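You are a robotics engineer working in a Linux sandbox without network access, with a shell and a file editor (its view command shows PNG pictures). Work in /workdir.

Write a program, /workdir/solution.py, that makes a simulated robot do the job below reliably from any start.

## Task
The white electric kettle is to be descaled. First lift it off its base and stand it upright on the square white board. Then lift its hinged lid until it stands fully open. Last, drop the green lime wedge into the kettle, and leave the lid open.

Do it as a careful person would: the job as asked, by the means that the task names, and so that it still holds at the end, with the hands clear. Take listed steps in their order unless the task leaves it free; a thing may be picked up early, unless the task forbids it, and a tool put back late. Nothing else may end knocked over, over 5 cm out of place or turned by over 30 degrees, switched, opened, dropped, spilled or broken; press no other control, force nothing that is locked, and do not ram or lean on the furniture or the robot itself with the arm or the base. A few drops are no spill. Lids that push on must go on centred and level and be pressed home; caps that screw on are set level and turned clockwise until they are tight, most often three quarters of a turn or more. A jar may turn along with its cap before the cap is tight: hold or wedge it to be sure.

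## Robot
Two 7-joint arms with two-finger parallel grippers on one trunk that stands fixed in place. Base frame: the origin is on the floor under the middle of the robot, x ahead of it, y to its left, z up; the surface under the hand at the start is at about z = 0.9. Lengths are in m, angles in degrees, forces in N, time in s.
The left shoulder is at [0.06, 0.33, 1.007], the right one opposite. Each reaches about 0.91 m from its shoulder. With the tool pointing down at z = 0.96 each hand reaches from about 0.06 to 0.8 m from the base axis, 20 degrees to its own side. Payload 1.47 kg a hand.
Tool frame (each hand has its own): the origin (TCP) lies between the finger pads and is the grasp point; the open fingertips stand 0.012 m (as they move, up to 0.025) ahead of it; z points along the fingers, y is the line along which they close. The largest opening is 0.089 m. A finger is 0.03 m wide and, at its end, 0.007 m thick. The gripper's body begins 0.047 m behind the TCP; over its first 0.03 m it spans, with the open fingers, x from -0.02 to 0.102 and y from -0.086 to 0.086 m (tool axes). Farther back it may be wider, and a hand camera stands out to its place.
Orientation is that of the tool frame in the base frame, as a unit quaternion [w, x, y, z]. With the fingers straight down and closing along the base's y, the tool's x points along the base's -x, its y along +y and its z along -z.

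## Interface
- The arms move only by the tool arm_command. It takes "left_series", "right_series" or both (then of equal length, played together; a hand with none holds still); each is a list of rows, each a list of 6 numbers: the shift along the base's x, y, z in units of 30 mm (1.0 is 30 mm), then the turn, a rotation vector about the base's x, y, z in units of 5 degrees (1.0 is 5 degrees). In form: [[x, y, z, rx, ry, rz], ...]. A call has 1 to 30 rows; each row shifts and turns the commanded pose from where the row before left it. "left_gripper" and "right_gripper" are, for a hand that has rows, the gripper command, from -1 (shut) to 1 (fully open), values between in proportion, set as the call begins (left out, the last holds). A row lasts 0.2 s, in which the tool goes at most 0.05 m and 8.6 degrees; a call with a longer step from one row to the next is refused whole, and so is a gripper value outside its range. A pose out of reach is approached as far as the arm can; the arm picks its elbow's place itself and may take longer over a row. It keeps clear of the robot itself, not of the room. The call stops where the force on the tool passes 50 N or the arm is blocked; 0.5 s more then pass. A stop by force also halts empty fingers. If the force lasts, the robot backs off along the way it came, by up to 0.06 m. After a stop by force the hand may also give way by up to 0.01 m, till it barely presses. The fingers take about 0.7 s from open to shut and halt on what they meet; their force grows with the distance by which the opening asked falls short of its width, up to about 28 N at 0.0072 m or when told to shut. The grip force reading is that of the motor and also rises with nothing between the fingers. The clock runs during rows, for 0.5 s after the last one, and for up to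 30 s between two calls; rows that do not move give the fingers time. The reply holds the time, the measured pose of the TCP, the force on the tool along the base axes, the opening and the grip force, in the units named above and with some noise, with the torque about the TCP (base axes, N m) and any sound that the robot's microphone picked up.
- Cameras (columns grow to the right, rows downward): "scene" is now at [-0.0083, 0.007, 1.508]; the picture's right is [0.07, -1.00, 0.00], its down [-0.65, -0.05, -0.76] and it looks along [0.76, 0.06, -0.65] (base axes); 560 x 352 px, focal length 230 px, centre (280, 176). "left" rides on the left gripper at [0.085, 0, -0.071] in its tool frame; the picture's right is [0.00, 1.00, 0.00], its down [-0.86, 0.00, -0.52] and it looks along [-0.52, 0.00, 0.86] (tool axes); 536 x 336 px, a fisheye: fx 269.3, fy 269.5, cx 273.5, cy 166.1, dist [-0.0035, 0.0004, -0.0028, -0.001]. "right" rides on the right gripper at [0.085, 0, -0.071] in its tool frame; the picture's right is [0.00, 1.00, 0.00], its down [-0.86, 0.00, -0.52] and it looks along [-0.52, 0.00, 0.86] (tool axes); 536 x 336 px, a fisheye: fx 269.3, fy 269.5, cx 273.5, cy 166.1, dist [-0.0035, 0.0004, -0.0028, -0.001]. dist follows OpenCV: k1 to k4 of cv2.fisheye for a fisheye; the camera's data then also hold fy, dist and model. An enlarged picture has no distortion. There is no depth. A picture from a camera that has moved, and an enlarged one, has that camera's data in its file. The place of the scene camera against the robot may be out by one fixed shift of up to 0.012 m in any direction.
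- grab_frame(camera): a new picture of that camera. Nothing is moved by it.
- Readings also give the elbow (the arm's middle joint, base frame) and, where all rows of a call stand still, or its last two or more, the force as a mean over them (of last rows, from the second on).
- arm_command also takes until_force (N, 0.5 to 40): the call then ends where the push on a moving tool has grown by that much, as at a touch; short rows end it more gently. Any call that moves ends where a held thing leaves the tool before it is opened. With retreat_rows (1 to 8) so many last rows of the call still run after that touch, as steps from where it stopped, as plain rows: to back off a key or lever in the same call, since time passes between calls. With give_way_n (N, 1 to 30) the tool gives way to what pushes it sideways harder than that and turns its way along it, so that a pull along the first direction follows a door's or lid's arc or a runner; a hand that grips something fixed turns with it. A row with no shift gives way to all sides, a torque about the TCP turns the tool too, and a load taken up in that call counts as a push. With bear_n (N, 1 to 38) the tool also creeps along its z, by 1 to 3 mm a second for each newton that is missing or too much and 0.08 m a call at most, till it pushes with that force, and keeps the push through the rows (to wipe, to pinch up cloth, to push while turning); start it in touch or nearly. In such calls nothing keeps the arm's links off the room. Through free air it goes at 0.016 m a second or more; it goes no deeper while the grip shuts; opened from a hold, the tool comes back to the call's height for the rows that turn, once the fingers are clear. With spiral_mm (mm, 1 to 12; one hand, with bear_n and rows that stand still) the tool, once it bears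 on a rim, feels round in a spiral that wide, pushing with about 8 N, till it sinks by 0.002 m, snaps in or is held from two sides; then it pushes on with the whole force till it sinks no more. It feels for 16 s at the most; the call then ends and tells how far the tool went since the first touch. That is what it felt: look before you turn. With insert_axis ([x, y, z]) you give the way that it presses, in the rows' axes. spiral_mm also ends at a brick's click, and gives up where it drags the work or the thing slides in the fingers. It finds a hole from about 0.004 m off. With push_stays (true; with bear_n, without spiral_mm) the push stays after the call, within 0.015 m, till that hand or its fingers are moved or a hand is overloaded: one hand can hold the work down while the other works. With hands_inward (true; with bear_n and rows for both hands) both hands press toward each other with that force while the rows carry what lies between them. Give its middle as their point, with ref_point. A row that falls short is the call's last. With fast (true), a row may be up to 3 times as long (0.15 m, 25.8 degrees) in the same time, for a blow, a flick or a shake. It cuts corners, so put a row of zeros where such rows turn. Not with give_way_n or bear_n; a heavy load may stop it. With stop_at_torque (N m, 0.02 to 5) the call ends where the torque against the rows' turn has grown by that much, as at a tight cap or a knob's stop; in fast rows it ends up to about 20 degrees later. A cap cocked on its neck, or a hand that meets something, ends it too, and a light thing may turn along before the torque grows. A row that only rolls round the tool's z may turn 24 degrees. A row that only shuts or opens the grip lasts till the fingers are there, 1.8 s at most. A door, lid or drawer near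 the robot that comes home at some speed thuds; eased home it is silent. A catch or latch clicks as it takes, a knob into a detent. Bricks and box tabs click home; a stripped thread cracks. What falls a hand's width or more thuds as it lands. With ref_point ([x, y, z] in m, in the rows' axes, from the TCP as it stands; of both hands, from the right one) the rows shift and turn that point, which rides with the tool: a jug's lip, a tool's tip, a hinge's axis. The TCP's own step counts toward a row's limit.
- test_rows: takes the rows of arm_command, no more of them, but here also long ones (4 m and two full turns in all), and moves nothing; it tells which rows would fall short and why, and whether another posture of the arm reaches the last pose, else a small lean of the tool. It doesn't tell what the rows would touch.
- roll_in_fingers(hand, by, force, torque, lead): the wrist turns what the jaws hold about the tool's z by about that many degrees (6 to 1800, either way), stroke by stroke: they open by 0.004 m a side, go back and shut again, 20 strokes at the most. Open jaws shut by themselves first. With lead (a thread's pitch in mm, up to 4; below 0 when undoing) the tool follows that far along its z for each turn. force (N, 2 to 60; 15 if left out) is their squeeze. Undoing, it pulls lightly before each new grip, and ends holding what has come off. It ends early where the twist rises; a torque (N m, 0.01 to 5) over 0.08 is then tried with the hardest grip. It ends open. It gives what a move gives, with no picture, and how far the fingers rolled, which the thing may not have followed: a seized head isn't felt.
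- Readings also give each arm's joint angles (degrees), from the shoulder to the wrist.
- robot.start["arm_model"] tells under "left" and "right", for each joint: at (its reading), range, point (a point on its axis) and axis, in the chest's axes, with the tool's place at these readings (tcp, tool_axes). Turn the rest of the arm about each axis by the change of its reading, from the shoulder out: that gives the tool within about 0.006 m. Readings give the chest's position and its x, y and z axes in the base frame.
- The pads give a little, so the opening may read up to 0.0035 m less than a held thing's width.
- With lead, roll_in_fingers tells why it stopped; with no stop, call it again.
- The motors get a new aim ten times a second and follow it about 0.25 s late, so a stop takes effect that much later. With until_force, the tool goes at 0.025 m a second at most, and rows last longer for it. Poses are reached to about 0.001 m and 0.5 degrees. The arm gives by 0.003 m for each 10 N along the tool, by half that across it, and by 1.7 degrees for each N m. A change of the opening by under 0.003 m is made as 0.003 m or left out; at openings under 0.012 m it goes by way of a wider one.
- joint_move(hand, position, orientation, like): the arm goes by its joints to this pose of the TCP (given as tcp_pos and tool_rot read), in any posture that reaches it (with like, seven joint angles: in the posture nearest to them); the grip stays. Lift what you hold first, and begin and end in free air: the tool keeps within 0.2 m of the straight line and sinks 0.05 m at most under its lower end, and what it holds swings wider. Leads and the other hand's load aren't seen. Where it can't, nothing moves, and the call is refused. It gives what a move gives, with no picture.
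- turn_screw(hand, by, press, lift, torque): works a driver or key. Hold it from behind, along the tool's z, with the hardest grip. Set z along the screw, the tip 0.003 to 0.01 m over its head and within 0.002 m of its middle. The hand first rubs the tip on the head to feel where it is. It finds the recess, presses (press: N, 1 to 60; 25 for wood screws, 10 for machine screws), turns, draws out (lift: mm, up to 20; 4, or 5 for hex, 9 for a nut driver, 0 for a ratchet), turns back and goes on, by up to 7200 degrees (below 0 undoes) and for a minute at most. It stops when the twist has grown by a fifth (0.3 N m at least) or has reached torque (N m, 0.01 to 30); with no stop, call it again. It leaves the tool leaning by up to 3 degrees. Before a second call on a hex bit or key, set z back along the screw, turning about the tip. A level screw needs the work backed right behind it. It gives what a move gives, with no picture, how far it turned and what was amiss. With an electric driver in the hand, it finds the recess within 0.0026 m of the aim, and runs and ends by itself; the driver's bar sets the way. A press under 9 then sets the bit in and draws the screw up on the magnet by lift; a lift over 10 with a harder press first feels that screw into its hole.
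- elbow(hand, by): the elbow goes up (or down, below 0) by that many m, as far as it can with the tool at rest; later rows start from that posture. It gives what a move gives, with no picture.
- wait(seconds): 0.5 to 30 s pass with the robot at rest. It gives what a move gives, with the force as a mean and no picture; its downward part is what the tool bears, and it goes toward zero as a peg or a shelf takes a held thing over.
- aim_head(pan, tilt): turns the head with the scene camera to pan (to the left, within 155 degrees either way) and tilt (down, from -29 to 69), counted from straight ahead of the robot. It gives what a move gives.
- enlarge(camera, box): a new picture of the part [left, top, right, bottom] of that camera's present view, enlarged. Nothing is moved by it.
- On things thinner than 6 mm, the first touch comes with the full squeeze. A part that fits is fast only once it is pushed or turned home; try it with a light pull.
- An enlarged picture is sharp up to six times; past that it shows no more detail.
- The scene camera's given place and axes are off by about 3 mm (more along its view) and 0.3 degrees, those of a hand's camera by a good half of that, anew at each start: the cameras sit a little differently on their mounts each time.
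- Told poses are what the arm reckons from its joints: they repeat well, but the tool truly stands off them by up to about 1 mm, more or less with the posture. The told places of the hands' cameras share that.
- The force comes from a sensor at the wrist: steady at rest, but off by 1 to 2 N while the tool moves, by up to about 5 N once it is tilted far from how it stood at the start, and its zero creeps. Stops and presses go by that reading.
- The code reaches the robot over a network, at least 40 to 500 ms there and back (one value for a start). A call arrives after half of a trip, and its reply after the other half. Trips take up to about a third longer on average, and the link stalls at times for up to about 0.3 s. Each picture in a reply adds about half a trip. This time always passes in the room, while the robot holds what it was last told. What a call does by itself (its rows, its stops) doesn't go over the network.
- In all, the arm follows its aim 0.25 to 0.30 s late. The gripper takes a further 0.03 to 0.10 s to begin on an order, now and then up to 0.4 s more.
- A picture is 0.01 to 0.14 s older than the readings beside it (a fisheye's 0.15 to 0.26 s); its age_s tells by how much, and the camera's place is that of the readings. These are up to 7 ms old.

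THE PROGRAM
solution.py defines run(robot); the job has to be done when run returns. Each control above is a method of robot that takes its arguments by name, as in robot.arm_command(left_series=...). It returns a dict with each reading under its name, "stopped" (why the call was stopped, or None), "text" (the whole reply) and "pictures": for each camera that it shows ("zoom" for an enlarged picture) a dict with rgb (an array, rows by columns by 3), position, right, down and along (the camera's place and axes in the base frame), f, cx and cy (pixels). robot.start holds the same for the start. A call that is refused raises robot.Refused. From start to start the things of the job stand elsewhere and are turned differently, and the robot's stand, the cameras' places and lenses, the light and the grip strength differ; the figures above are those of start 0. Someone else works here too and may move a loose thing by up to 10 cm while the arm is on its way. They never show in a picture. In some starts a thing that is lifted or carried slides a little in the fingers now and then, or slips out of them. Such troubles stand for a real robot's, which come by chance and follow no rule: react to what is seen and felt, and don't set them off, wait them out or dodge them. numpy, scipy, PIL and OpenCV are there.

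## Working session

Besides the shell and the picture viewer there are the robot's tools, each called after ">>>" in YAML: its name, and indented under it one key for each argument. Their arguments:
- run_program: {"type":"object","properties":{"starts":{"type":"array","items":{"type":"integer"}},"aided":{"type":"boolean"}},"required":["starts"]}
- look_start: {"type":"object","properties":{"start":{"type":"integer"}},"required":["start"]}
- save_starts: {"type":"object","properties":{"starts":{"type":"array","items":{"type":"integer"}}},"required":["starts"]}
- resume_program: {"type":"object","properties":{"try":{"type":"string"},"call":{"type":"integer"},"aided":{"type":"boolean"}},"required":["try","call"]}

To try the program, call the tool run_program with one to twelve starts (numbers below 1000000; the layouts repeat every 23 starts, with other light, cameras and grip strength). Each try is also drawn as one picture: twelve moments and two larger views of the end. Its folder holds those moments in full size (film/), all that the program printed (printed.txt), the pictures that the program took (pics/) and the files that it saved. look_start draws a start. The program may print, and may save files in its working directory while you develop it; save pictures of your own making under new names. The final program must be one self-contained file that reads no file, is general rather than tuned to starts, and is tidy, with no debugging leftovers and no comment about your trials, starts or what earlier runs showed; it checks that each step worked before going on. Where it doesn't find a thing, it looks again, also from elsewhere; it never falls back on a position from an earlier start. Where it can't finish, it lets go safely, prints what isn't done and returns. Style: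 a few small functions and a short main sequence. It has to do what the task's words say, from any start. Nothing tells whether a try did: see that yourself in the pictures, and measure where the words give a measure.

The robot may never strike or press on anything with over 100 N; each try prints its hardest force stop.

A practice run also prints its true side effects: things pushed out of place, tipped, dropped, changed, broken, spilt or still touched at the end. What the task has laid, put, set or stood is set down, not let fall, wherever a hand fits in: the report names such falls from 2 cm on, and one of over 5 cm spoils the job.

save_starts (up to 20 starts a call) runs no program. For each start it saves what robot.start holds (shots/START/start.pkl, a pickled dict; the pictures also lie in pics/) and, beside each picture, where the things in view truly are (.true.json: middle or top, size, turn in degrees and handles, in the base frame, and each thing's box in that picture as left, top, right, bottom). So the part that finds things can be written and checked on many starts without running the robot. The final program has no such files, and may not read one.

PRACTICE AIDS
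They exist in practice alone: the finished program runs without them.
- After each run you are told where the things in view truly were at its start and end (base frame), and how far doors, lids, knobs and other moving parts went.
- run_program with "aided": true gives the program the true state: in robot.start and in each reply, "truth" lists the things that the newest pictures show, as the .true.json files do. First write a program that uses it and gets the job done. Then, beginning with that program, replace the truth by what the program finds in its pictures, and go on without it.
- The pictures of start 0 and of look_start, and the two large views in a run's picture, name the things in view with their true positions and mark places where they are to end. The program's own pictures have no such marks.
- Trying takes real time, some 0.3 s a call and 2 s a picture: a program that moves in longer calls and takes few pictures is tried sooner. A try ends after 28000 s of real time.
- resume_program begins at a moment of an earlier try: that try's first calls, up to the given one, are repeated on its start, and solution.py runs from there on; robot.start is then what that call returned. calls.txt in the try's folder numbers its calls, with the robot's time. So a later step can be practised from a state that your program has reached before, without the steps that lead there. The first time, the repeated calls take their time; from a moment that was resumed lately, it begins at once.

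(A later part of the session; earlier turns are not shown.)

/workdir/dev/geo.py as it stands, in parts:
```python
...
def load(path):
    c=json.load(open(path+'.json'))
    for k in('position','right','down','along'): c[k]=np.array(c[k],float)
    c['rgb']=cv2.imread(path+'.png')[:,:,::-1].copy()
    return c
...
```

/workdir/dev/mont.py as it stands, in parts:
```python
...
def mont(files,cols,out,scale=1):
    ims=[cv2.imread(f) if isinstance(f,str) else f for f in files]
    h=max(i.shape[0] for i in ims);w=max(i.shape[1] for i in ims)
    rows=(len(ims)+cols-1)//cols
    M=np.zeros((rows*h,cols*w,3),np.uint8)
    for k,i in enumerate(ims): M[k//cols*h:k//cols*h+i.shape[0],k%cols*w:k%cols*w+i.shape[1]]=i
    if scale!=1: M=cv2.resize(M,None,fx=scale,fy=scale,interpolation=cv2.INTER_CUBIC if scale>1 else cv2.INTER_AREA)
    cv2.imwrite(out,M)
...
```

View /workdir/dev/m1.png

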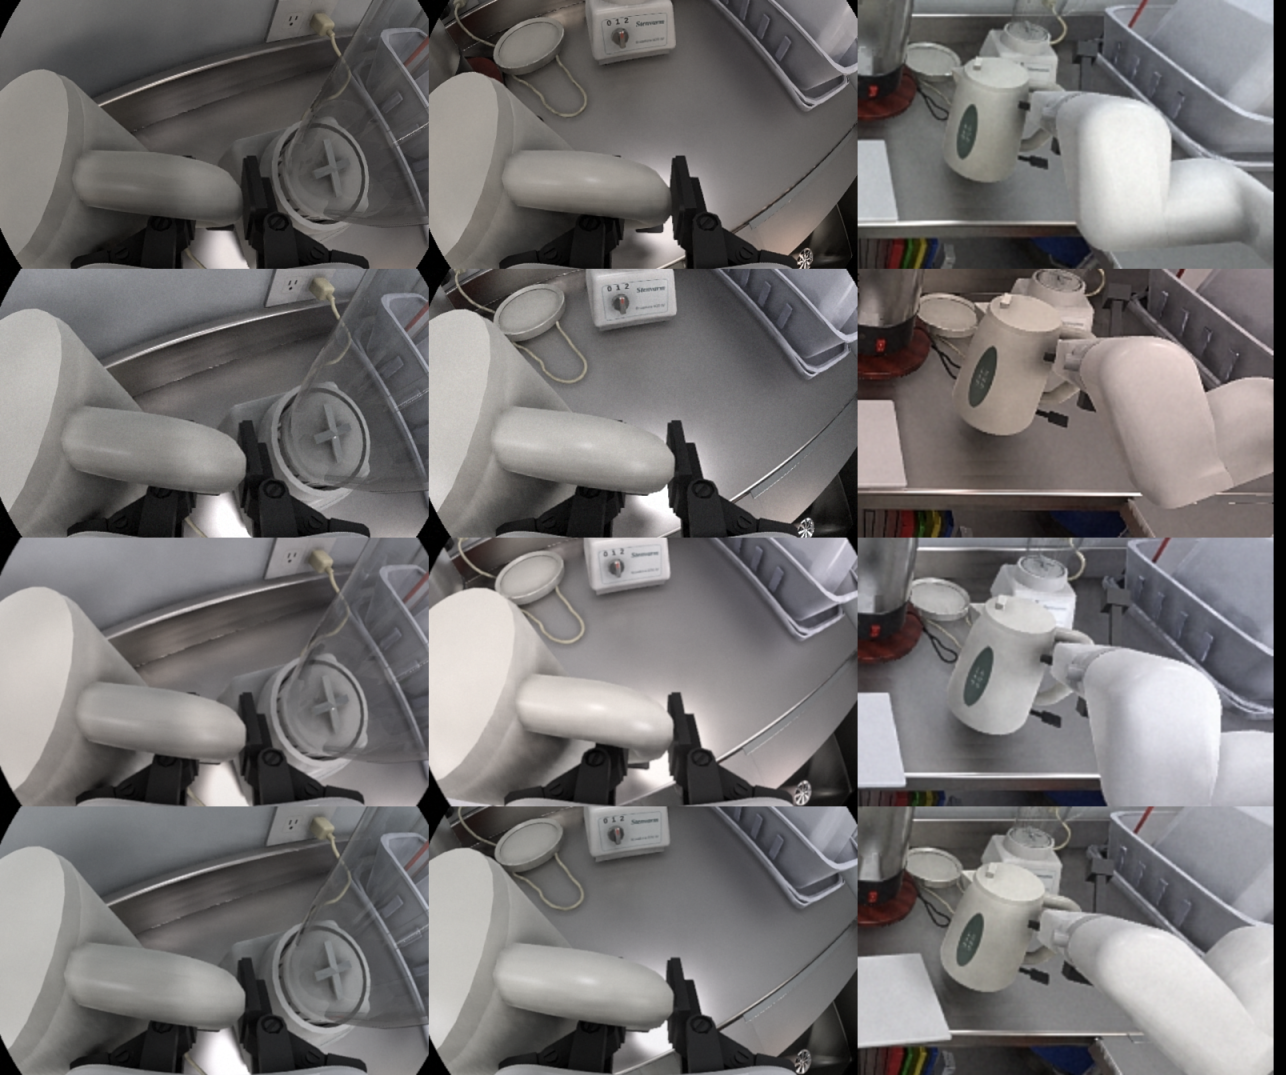

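```bash
cd /workdir; ls; ls runs dev; cat dev/a1.py
```

```text
dev
pics
runs
shots
solution.py
start0
dev:
a1.py
aid.py
base.py
e1.py
e2.py
e3.py
e4.py
g1.py
g2.py
g3.py
geo.py
kin.py
m1.png
m2.png
mont.py
tab.py

runs:
003_start0
004_start0
005_start0
006_start0
007_start1
008_start2
008_start3
008_start4
008_start6
008_start7
008_start9
import numpy as np, cv2, pickle
from scipy.spatial.transform import Rotation as Rot
UP = np.array([0., 0., 1.])
def flat(a): return np.array([np.cos(np.radians(a)), np.sin(np.radians(a)), 0])
def turn(axis, a): return Rot.from_rotvec(np.array(axis) * np.radians(a)).as_matrix()
def wrap(a): return (a + 180) % 360 - 180
def heading(v): return np.degrees(np.arctan2(v[1], v[0]))
def aim(az, pitch):
    return turn(UP, az) @ turn([0, 1, 0], pitch) @ np.array([[0, 0, 1], [0, -1, 0], [1, 0, 0.]])
MEM = {}; DATA = []
def note(L):
    T = L.get('truth', [])
    T = T if isinstance(T, list) else T['things']
    for t in T:
        if t['name'] in MEM and t['name'] in ('lime wedge', 'pineapple board', 'electric kettle') and np.linalg.norm(np.array(t['centre']) - MEM[t['name']]['centre']) > 0.002:
            print('   moved', t['name'], MEM[t['name']]['centre'], '->', t['centre'], t['yaw'], t['tilt'])
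        MEM[t['name']] = t
def project(c, P):
    d = np.asarray(P, float) - c['position']
    x, y, z = d @ c['right'], d @ c['down'], d @ c['along']
    if c.get('model') == 'fisheye':
        r = np.hypot(x, y) + 1e-12; th = np.arctan2(r, z); k = c['dist']
        s = th * (1 + k[0] * th**2 + k[1] * th**4 + k[2] * th**6 + k[3] * th**8) / r
    else: s = 1 / z
    return np.stack([c['cx'] + c['f'] * x * s, c['cy'] + c.get('fy', c['f']) * y * s], -1)
def keep(tag, r, cam):
    note(r); c = r['pictures'][cam]
    DATA.append((tag, c, dict(MEM))); return c
def look(robot, cam, tag): return keep(tag, robot.grab_frame(camera=cam), cam)
def zoom(robot, c, P, half, tag):
    u, v = project(c, P); h = half / ((P - c['position']) @ c['along']) * c['f']
    box = [int(max(0, u - 1.6 * h)), int(max(0, v - h)), int(min(560, u + 1.6 * h)), int(min(352, v + h))]
    return keep(tag, robot.enlarge(camera='scene', box=box), 'zoom')
class Arm:
    def __init__(s, robot, side):
        s.robot, s.side = robot, side; s.read(robot.start)
    def read(s, L, tag=''):
        h = s.side; q = L[h + '_tool_rot']
        s.pos, s.rot = np.array(L[h + '_tcp_pos']), Rot.from_quat([*q[1:], q[0]]).as_matrix()
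        s.force, s.width, s.stopped = np.array(L[h + '_force']), L[h + '_width'], L['stopped']
        print(h[0], L['time_s'], tag, s.pos, 'F', s.force, 'T', L[h + '_wrist_torque'], 'w', s.width, L[h + '_finger_force'], 'q', np.round(L[h + '_joint angles']).astype(int), (s.stopped or '')[:70], [l for l in L['text'].split('\n') if 'reach' in l or 'heard' in l] or '')
    def follow(s, poses, opening=None, **k):
        p0, R0, rows = s.pos, s.rot, []
        for p, R in poses:
            rows.append(np.r_[(p - p0) / 0.03, Rot.from_matrix(R @ R0.T).as_rotvec(degrees=True) / 5].tolist()); p0, R0 = p, R
        if opening is not None: k[s.side + '_gripper'] = min(1, 2 * opening / 0.089 - 1)
        for i in range(0, len(rows), 30):
            s.read(s.robot.arm_command(**{s.side + '_series': rows[i:i + 30]}, **k))
            if s.stopped: break
        e = np.linalg.norm(s.pos - p0)
        if e > 0.003 and not s.stopped: print('   SHORT', e)
    def move(s, p, R=None, step=0.04, deg=8, **k):
        R = s.rot if R is None else R; p = np.array(p, float)
        w = Rot.from_matrix(R @ s.rot.T).as_rotvec(degrees=True)
        n = int(max(np.linalg.norm(p - s.pos) / step, np.linalg.norm(w) / deg)) + 1
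        s.follow([(s.pos + (p - s.pos) * f, turn(w, f) @ s.rot) for f in np.arange(1, n + 1) / n], **k)
    def grip(s, opening): s.follow([(s.pos, s.rot)] * 4, opening)
    def swing(s, p, R, like):
        q = Rot.from_matrix(R).as_quat()
        s.read(s.robot.joint_move(hand=s.side, position=list(map(float, p)), orientation=[float(q[3]), *map(float, q[:3])], like=list(map(float, like))), 'jm')
def kettle_true():
    k = MEM['electric kettle']; Y = k['yaw']
    return np.array(k['centre']) - 0.025 * flat(Y) - [0, 0, 0.099], Y
def job(robot):
    L, Rr = Arm(robot, 'left'), Arm(robot, 'right'); note(robot.start)
    L.swing([0.30, 0.32, 1.28], aim(-65, 18), [0, -50, -20, 123, 40, 80, -70])
    Rr.swing([0.35, -0.48, 1.20], aim(-10, 45), [-25, -40, 0, 130, 0, 50, 0])
    robot.aim_head(pan=0, tilt=38)
    c = look(robot, 'scene', 'wide'); look(robot, 'left', 'board0')
    K, Y = kettle_true()
    zoom(robot, c, K + 0.1 * UP, 0.17, 'kzoom')
    for rep in range(3):
        K, Y = kettle_true()
        G = K + 0.111 * flat(Y) + 0.139 * UP
        R = turn(flat(Y + 90), -2) @ aim(Y + 93, 35)
        Rr.move(G - 0.22 * R[:, 2] + [0, -0.04, 0], aim(Y + 110, 35), opening=0.089); look(robot, 'right', 'kfar')
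        Rr.move(G - 0.12 * R[:, 2], R, opening=0.048); look(robot, 'right', 'knear')
        if np.linalg.norm(kettle_true()[0] - K) < 0.005: break
    Rr.move(G - 0.05 * R[:, 2], R, step=0.02); look(robot, 'right', 'kclose')
    Rr.move(G, R, step=0.01, until_force=6)
    Rr.grip(0)
    R = turn(flat(Y + 90), -2.5) @ R
    Rr.move(G + 0.04 * UP, R, step=0.006); look(robot, 'right', 'held')
    B = np.array(MEM['pineapple board']['centre'])
    Rr.move([G[0] + B[0] + 0.04 - K[0], G[1] + 0.015, G[2] + 0.04], R, step=0.015); look(robot, 'right', 'held')
    look(robot, 'left', 'board1'); look(robot, 'scene', 'wide1')
    R = turn(UP, -85 - Y) @ R; Y = -85
    for rep in range(3):
        B = np.array(MEM['pineapple board']['centre'])
        P = B + 0.109 * flat(Y); P[2] = G[2] + 0.02
        Rr.move(P, R, step=0.015, deg=4); look(robot, 'left', 'board2'); look(robot, 'scene', 'wide2')
        if np.linalg.norm(MEM['pineapple board']['centre'] - B) < 0.005: break
    Rr.move(P - 0.04 * UP, R, step=0.003, until_force=9)
    Rr.grip(0.046)
    Rr.move(Rr.pos - 0.10 * R[:, 2], R, step=0.015); look(robot, 'right', 'kset'); look(robot, 'left', 'ksetL')
    Rr.move(Rr.pos + 0.11 * UP, R)
    for rep in range(3):
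        K, Y = kettle_true(); axis = flat(Y + 90); R = aim(Y + 90, 90)
        T = K - 0.028 * flat(Y) + 0.2305 * UP
        Rr.move(T + 0.05 * UP, R, opening=0.032); look(robot, 'right', 'ktop')
        if np.linalg.norm(kettle_true()[0] - K) < 0.003: break
    Rr.move(T + 0.012 * UP, R)
    Rr.move(T - 0.01 * UP, R, step=0.003, until_force=3)
    Rr.move(Rr.pos + 0.0015 * UP, R)
    Rr.grip(0)
    T = Rr.pos; piv = T + 0.077 * flat(Y) - 0.0318 * UP; give = np.zeros(3)
    for a0, a1 in [(0, 15), (15, 30), (30, 45), (45, 60), (60, 75), (75, 83), (83, 87)]:
        Rr.follow([(piv + give + turn(axis, a) @ (T - piv), turn(axis, a) @ R) for a in np.linspace(a0, a1, 6)[1:]])
        give += Rr.force * 0.00012
    print('give', give)
    Rr.grip(0.03)
    Rr.move(Rr.pos - 0.10 * Rr.rot[:, 2], step=0.015); look(robot, 'right', 'lidR'); look(robot, 'left', 'lidL')
    K, Y = kettle_true()
    c = look(robot, 'scene', 'wide3'); zoom(robot, c, K + 0.17 * UP, 0.17, 'lidzoom')
    print('lid', MEM['kettle lid']['now'], K, Y, MEM['pineapple board']['centre'])
    Rr.move(Rr.pos + [-0.05, -0.15, 0.02])
    for attempt in range(3):
        for rep in range(4):
            l = MEM['lime wedge']; C = np.array(l['centre']); phi = heading(C - [0.06, 0.33, 0])
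            rel = (l['yaw'] - phi + 20) % 180 - 20
            R = aim(phi + rel, 90)
            if rep == 0: L.swing([C[0], C[1], 1.15], R, [-phi, 0, 0, 90, 0, 90, -rel])
            L.move([C[0], C[1], 1.08], R); look(robot, 'left', 'limefar')
            if np.linalg.norm(MEM['lime wedge']['centre'] - C) > 0.003: continue
            L.move([C[0], C[1], 0.965], R, opening=0.046); look(robot, 'left', 'limenear')
            if np.linalg.norm(MEM['lime wedge']['centre'] - C) < 0.003: break
        L.move([C[0], C[1], 0.91], R, step=0.003, until_force=2.5)
        L.move(L.pos + 0.002 * UP, R)
        L.grip(0)
        L.move([C[0], C[1], 1.19], R, step=0.025); look(robot, 'left', 'limeheld')
        if L.width < 0.01: print('LOST'); continue
        K, Y = kettle_true()
        R = turn(flat(Y + 90), -15) @ aim(Y + 180, 90)
        D = K - 0.008 * flat(Y) + 0.222 * UP
        L.move(D - 0.06 * R[:, 2], R, step=0.025); look(robot, 'left', 'mouth')
        if L.width < 0.01: print('LOST'); L.move(L.pos + [0, 0.2, 0.03]); look(robot, 'scene', 'lost'); continue
        L.move(D, R, step=0.01, until_force=4); look(robot, 'left', 'mouth2')
        L.grip(0.04)
        L.move(D - 0.06 * R[:, 2], R)
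        R = turn(flat(Y + 90), 10) @ aim(Y + 180, 90)
        L.move(K - 0.04 * flat(Y) + 0.36 * UP)
        L.move(K + 0.06 * flat(Y) + 0.36 * UP, R, opening=0.089); look(robot, 'left', 'inside')
        break
def run(robot):
    np.set_printoptions(precision=4, suppress=True)
    try: job(robot)
    finally: pickle.dump(DATA, open('data.pkl', 'wb'))
    print('END', MEM['lime wedge']['centre'], MEM['kettle lid']['now'], kettle_true()[0], MEM['pineapple board']['centre'])
```

```bash
cd /workdir; cat dev/geo.py; cat dev/kin.py; cat dev/mont.py; ls shots/0 shots/0/pics; cat shots/0/pics/000_scene.true.json | head -c 3000
```

```text
import json, numpy as np, cv2
def load(path):
    c=json.load(open(path+'.json'))
    for k in('position','right','down','along'): c[k]=np.array(c[k],float)
    c['rgb']=cv2.imread(path+'.png')[:,:,::-1].copy()
    return c
def project(c,P):
    d=np.asarray(P,float)-c['position']
    x,y,z=d@c['right'],d@c['down'],d@c['along']
    if c.get('model')=='fisheye':
        r=np.hypot(x,y)+1e-12; th=np.arctan2(r,z); k=c['dist']
        s=th*(1+k[0]*th**2+k[1]*th**4+k[2]*th**6+k[3]*th**8)/r
    else: s=1/z
    return np.stack([c['cx']+c['f']*x*s,c['cy']+c.get('fy',c['f'])*y*s],-1)
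def ray(c,uv):
    uv=np.asarray(uv,float)
    x=(uv[...,0]-c['cx'])/c['f'];y=(uv[...,1]-c['cy'])/c.get('fy',c['f'])
    if c.get('model')=='fisheye':
        r=np.hypot(x,y)+1e-12; th=r.copy(); k=c['dist']
        for _ in range(6): th=r/(1+k[0]*th**2+k[1]*th**4+k[2]*th**6+k[3]*th**8)
        x,y,z=x/r*np.sin(th),y/r*np.sin(th),np.cos(th)
    else: z=np.ones_like(x)
    d=x[...,None]*c['right']+y[...,None]*c['down']+z[...,None]*c['along']
    return d/np.linalg.norm(d,axis=-1,keepdims=True)
def onplane(c,uv,p0,n):
    d=ray(c,uv); n=np.asarray(n,float)
    return c['position']+d*(((np.asarray(p0)-c['position'])@n)/(d@n))[...,None]
def tri(obs):
    A=np.zeros((3,3));b=np.zeros(3)
    for c,uv in obs:
        d=ray(c,uv);M=np.eye(3)-np.outer(d,d);A+=M;b+=M@c['position']
    p=np.linalg.solve(A,b)
    return p,[np.round(project(c,p)-uv,1) for c,uv in obs]
import pickle, numpy as np, sys
sys.path.insert(0,'dev')
from base import *
from scipy.optimize import least_squares
np.set_printoptions(precision=3,suppress=True,linewidth=200)
S=pickle.load(open('shots/0/start.pkl','rb'))
def fk(h,q,pts=False):
    m=S['arm_model'][h]; R=np.eye(3); t=np.zeros(3); P=[]
    for i in range(7):
        a=np.array(m['axis'][i]);a=a/np.linalg.norm(a);p=np.array(m['point'][i])
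        P.append(R@p+t+[0,0,1.007])
        r=Rot.from_rotvec(a*np.radians(q[i]-m['at'][i])).as_matrix()
        t=t+R@(p-r@p);R=R@r
    p=R@np.array(m['tcp'])+t+[0,0,1.007];RR=R@np.array(m['tool_axes']).T
    return (p,RR,np.array(P)) if pts else (p,RR)
def ik(h,p,R,q0,w=1e-5):
    rg=np.array(S['arm_model'][h]['range'])
    def f(q):
        a,B=fk(h,q)
        return np.r_[a-p,0.2*Rot.from_matrix(B@R.T).as_rotvec(),w*(q-q0)]
    r=least_squares(f,np.clip(q0,rg[:,0]+1,rg[:,1]-1),bounds=(rg[:,0],rg[:,1]),x_scale=50)
    return r.x,np.linalg.norm(r.fun[:6])
if __name__=='__main__':
    print(fk('right',[43.1, -38.2, -58.5, 121.8, 34.1, 35.0, -74.8]))
    rng=np.random.default_rng(0)
    for pitch in (10,25,40):
      for p,az in [([0.764,-0.394,1.06],-22),([0.814,-0.394,1.12],-22),([0.5,-0.39,1.12],-10),([0.43,-0.14,1.06],5),([0.49,-0.12,1.06],35)]:
        print(pitch,p,az)
        for q0 in ([0,0,0,90,0,30,0],[0,20,0,90,90,30,-90],[0,20,0,90,-90,30,90],[-60,30,60,90,90,30,-90],[60,30,-60,90,-90,30,90]):
            q,e=ik('right',np.array(p),aim(az,pitch),np.array(q0,float))
            P=fk('right',q,True)[2]
            print('   ',q.round(0),round(e,4),'el',P[3],'wr',P[4])
import sys,cv2,numpy as np
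def mont(files,cols,out,scale=1):
    ims=[cv2.imread(f) if isinstance(f,str) else f for f in files]
    h=max(i.shape[0] for i in ims);w=max(i.shape[1] for i in ims)
    rows=(len(ims)+cols-1)//cols
    M=np.zeros((rows*h,cols*w,3),np.uint8)
    for k,i in enumerate(ims): M[k//cols*h:k//cols*h+i.shape[0],k%cols*w:k%cols*w+i.shape[1]]=i
    if scale!=1: M=cv2.resize(M,None,fx=scale,fy=scale,interpolation=cv2.INTER_CUBIC if scale>1 else cv2.INTER_AREA)
    cv2.imwrite(out,M)
if __name__=='__main__':
    mont(sys.argv[4:],int(sys.argv[1]),sys.argv[3],float(sys.argv[2]))
shots/0:
pics
start.pkl

shots/0/pics:
000_left.json
000_left.png
000_left.true.json
000_right.json
000_right.png
000_right.true.json
000_scene.json
000_scene.png
000_scene.true.json
{"time_s": 0.0, "things": [{"name": "electric kettle", "centre": [0.804, -0.318, 1.017], "size": [0.197, 0.134, 0.198], "yaw": -117.0, "tilt": 2, "foot_top_z": [0.913, 1.12], "box": [346, 112, 404, 168]}, {"name": "pineapple board", "centre": [0.43, -0.03, 0.906], "size": [0.19, 0.19, 0.012], "yaw": -90.0, "tilt": 0, "foot_top_z": [0.9, 0.912], "box": [267, 206, 334, 260]}, {"name": "kettle lid", "centre": [0.815, -0.299, 1.116], "handles": [[0.829, -0.274, 1.129]], "moves": "turns", "axis": [0.89, -0.46, -0.02], "pivot": [0.793, -0.342, 1.117], "now": -0.0, "shut_open": [0.0, 85.0], "box": [361, 108, 390, 124]}, {"name": "lime wedge", "centre": [0.496, 0.486, 0.911], "size": [0.052, 0.025, 0.022], "yaw": -144.0, "tilt": 0, "foot_top_z": [0.9, 0.922], "box": [147, 202, 156, 214]}, {"name": "urn spigot", "centre": [0.585, 0.006, 1.08], "handles": [[0.585, 0.006, 1.093]], "moves": "turns", "axis": [-0.62, -0.79, 0.0], "pivot": [0.585, 0.006, 1.057], "now": 0.0, "shut_open": [0.0, 60.0], "box": [289, 149, 294, 163]}, {"name": "urn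 lid", "centre": [0.715, -0.095, 1.285], "size": [0.196, 0.196, 0.044], "yaw": -128.0, "tilt": 0, "foot_top_z": [1.263, 1.307], "box": [296, 65, 361, 96]}]}
```

```bash
cd /workdir; python3 - <<'E'
import json,sys
sys.path.insert(0,'dev')
from mont import mont
for s in range(23):
    T=json.load(open(f'shots/{s}/pics/000_scene.true.json'))['things']
    d={t['name']:t for t in T}
    print(s,[ (k[:6],d[k]['centre'],d[k].get('yaw')) for k in ('electric kettle','pineapple board','lime wedge') if k in d], [k for k in d if k not in ('electric kettle','pineapple board','lime wedge','kettle lid','urn spigot','urn lid')])
mont([f'shots/{s}/pics/000_scene.png' for s in range(12)],3,'dev/m1.png',1)
E
```

```text
0 [('electr', [0.804, -0.318, 1.017], -117.0), ('pineap', [0.43, -0.03, 0.906], -90.0), ('lime w', [0.496, 0.486, 0.911], -144.0)] []
1 [('electr', [0.804, -0.318, 1.017], -117.0), ('pineap', [0.43, -0.03, 0.906], -90.0), ('lime w', [0.493, 0.392, 0.911], 176.0)] []
2 [('electr', [0.804, -0.318, 1.017], -117.0), ('pineap', [0.43, -0.03, 0.906], -90.0), ('lime w', [0.497, 0.494, 0.911], 158.0)] []
3 [('electr', [0.854, -0.318, 1.017], -117.0), ('pineap', [0.48, -0.03, 0.906], -90.0), ('lime w', [0.535, 0.481, 0.911], -10.0)] []
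4 [('electr', [0.804, -0.318, 1.017], -117.0), ('pineap', [0.43, -0.03, 0.906], -90.0), ('lime w', [0.487, 0.333, 0.911], -146.0)] []
5 [('electr', [0.804, -0.318, 1.017], -117.0), ('pineap', [0.43, -0.03, 0.906], -90.0), ('lime w', [0.403, 0.369, 0.911], -158.0)] []
6 [('electr', [0.804, -0.318, 1.017], -117.0), ('pineap', [0.406, -0.032, 0.906], 1.0), ('lime w', [0.473, 0.197, 0.911], 87.0)] []
7 [('electr', [0.804, -0.318, 1.017], -117.0), ('pineap', [0.43, -0.03, 0.906], -90.0), ('lime w', [0.688, 0.155, 0.911], 26.0)] []
8 [('electr', [0.854, -0.318, 1.017], -117.0), ('pineap', [0.48, -0.03, 0.906], -90.0), ('lime w', [0.527, 0.187, 0.911], -123.0)] []
9 [('electr', [0.804, -0.318, 1.017], -117.0), ('pineap', [0.405, -0.114, 0.906], 5.0), ('lime w', [0.369, 0.45, 0.911], -62.0)] []
10 [('electr', [0.804, -0.368, 1.017], -117.0), ('pineap', [0.43, -0.08, 0.906], -90.0), ('lime w', [0.686, 0.272, 0.911], 142.0)] []
11 [('electr', [0.804, -0.318, 1.017], -117.0), ('pineap', [0.43, -0.03, 0.906], -90.0), ('lime w', [0.49, 0.423, 0.911], 123.0)] []
12 [('electr', [0.804, -0.318, 1.017], -117.0), ('pineap', [0.43, -0.03, 0.906], -90.0), ('lime w', [0.387, 0.171, 0.911], -93.0)] []
13 [('electr', [0.804, -0.318, 1.017], -117.0), ('pineap', [0.43, -0.03, 0.906], -90.0), ('lime w', [0.527, 0.188, 0.911], -83.0)] []
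14 [('electr', [0.804, -0.318, 1.017], -117.0), ('pineap', [0.43, -0.03, 0.906], -90.0), ('lime w', [0.515, 0.165, 0.911], -41.0)] []
15 [('electr', [0.804, -0.318, 1.017], -117.0), ('pineap', [0.43, -0.03, 0.906], -90.0), ('lime w', [0.539, 0.362, 0.911], 28.0)] []
16 [('electr', [0.804, -0.368, 1.017], -117.0), ('pineap', [0.43, -0.08, 0.906], -90.0), ('lime w', [0.675, 0.14, 0.911], 4.0)] []
17 [('electr', [0.804, -0.318, 1.017], -117.0), ('pineap', [0.43, -0.03, 0.906], -90.0), ('lime w', [0.716, 0.297, 0.911], 138.0)] []
18 [('electr', [0.804, -0.318, 1.017], -117.0), ('pineap', [0.43, -0.03, 0.906], -90.0), ('lime w', [0.463, 0.464, 0.911], 65.0)] []
19 [('electr', [0.804, -0.418, 1.017], -117.0), ('pineap', [0.43, -0.13, 0.906], -90.0), ('lime w', [0.382, 0.11, 0.911], -162.0)] []
20 [('electr', [0.804, -0.318, 1.017], -117.0), ('pineap', [0.43, -0.03, 0.906], -90.0), ('lime w', [0.731, 0.299, 0.911], -65.0)] []
21 [('electr', [0.804, -0.318, 1.017], -117.0), ('pineap', [0.414, -0.103, 0.906], 0.0), ('lime w', [0.544, 0.136, 0.911], 12.0)] []
22 [('electr', [0.854, -0.318, 1.017], -117.0), ('pineap', [0.458, -0.006, 0.906], 176.0), ('lime w', [0.537, 0.284, 0.911], 116.0)] []
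```

View /workdir/dev/m1.png

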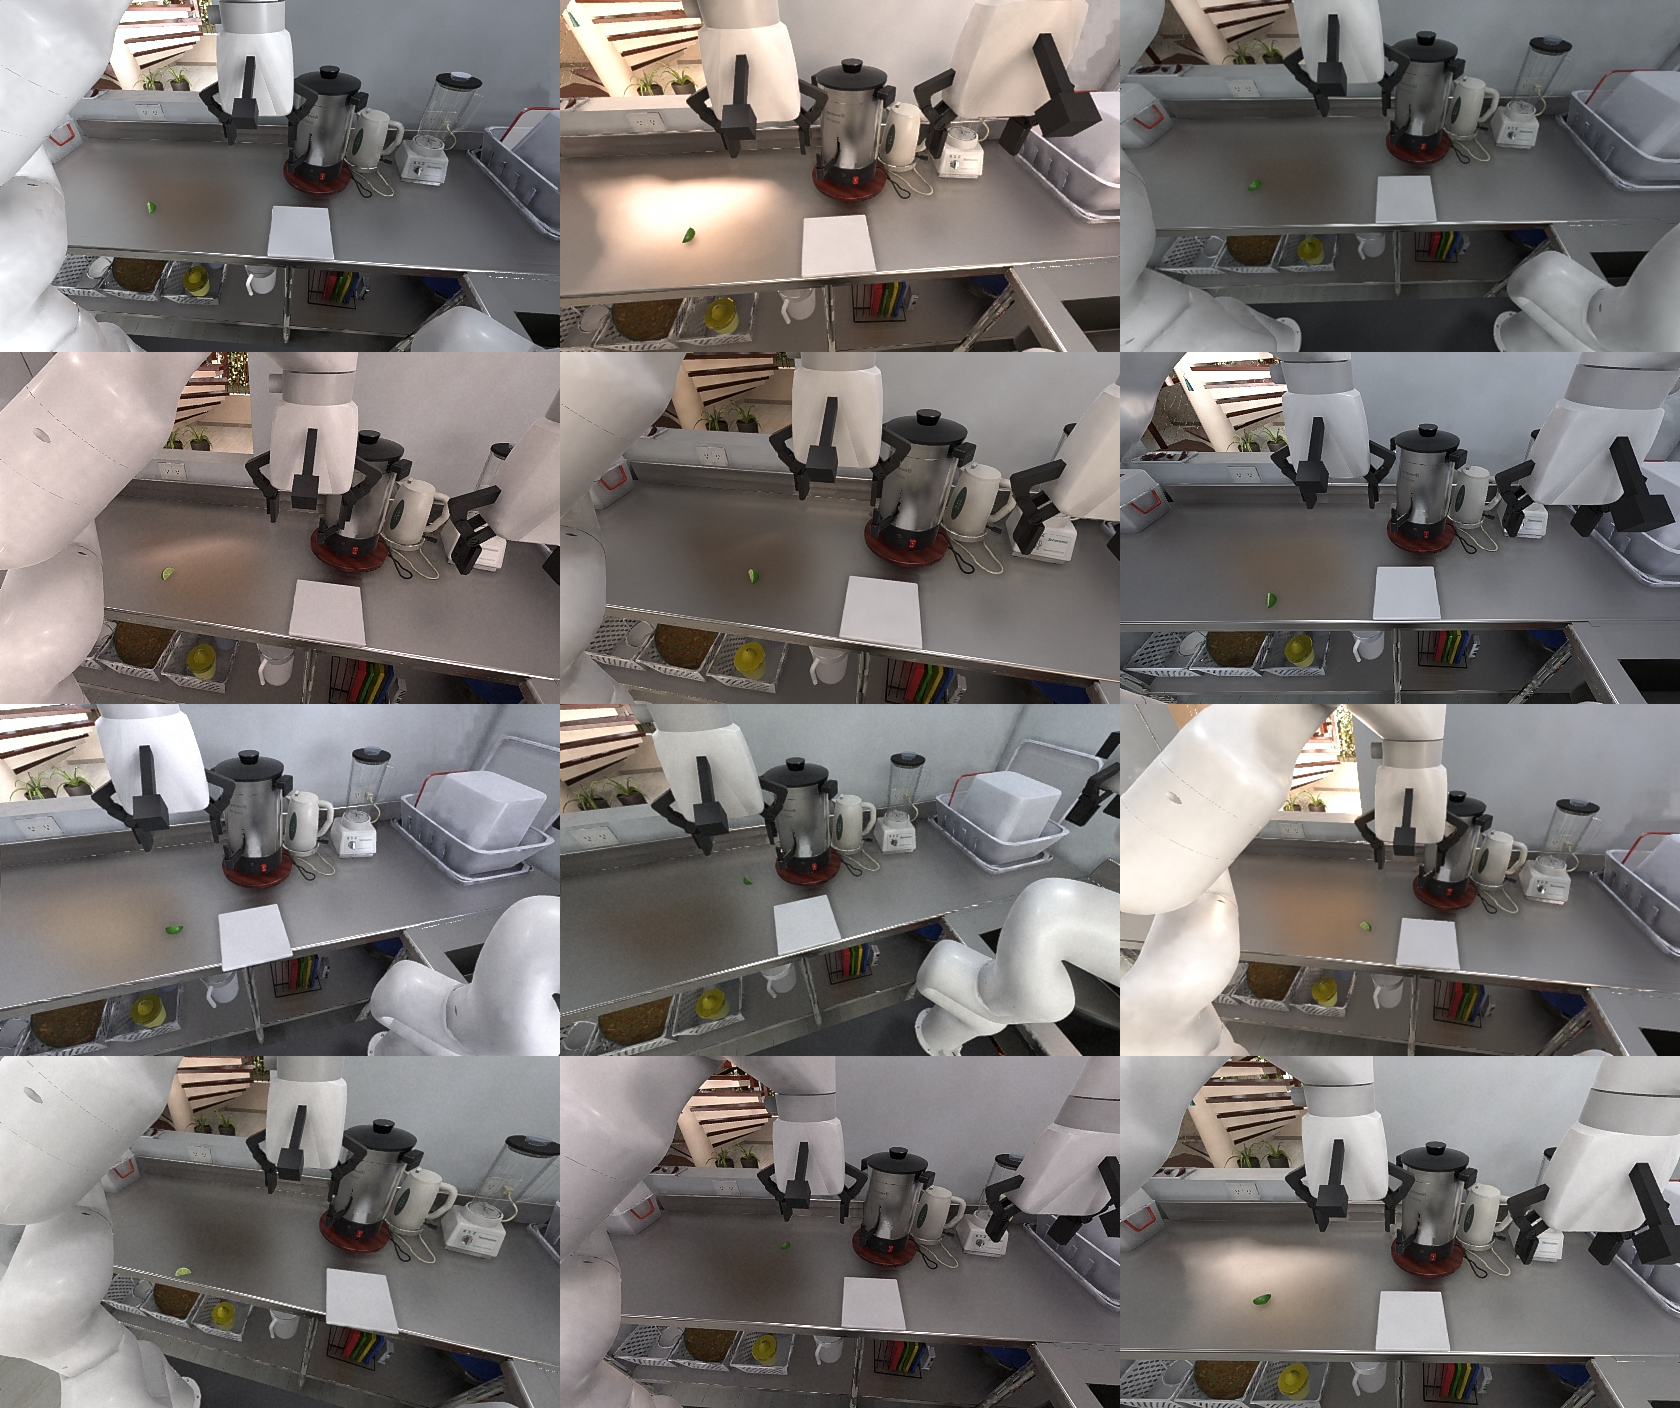

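```bash
cd /workdir; python3 - <<'E'
import pickle,sys,cv2
sys.path.insert(0,'dev')
from mont import mont
D=pickle.load(open('runs/008_start4/data.pkl','rb'))
ims=[]
for t,c,T in D:
    im=c['rgb'][:,:,::-1].copy()
    im=cv2.resize(im,(536,336))
    cv2.putText(im,t,(5,20),0,0.7,(0,0,255),2); ims.append(im)
print(len(ims))
mont(ims[:12],3,'dev/m1.png',1)
mont(ims[12:],3,'dev/m2.png',1)
print({k:v for k,v in D[3][1].items() if k!='rgb'})
print({k:(v if k!='rgb' else v.shape) for k,v in D[2][1].items()})
E
```

```text
25
{'position': array([ 0.5937, -0.3567,  1.2938]), 'right': array([-1.208e-01, -9.927e-01,  7.000e-04]), 'down': array([-0.9102,  0.1105, -0.3991]), 'along': array([ 0.3962, -0.0488, -0.9169]), 'f': 269.3, 'cx': 273.5, 'cy': 166.1, 'fy': 269.5, 'dist': array([-0.0035,  0.0004, -0.0028, -0.001 ]), 'model': 'fisheye', 'age_s': 0.193}
{'position': array([-6.3000e-03,  2.0000e-04,  1.5118e+00]), 'right': array([ 0.0021, -1.    ,  0.    ]), 'down': array([-0.6162, -0.0013, -0.7876]), 'along': array([ 0.7876,  0.0017, -0.6162]), 'f': 980.4, 'cx': -24.5, 'cy': 298.5, 'age_s': 0.035, 'rgb': (352, 560, 3)}
```

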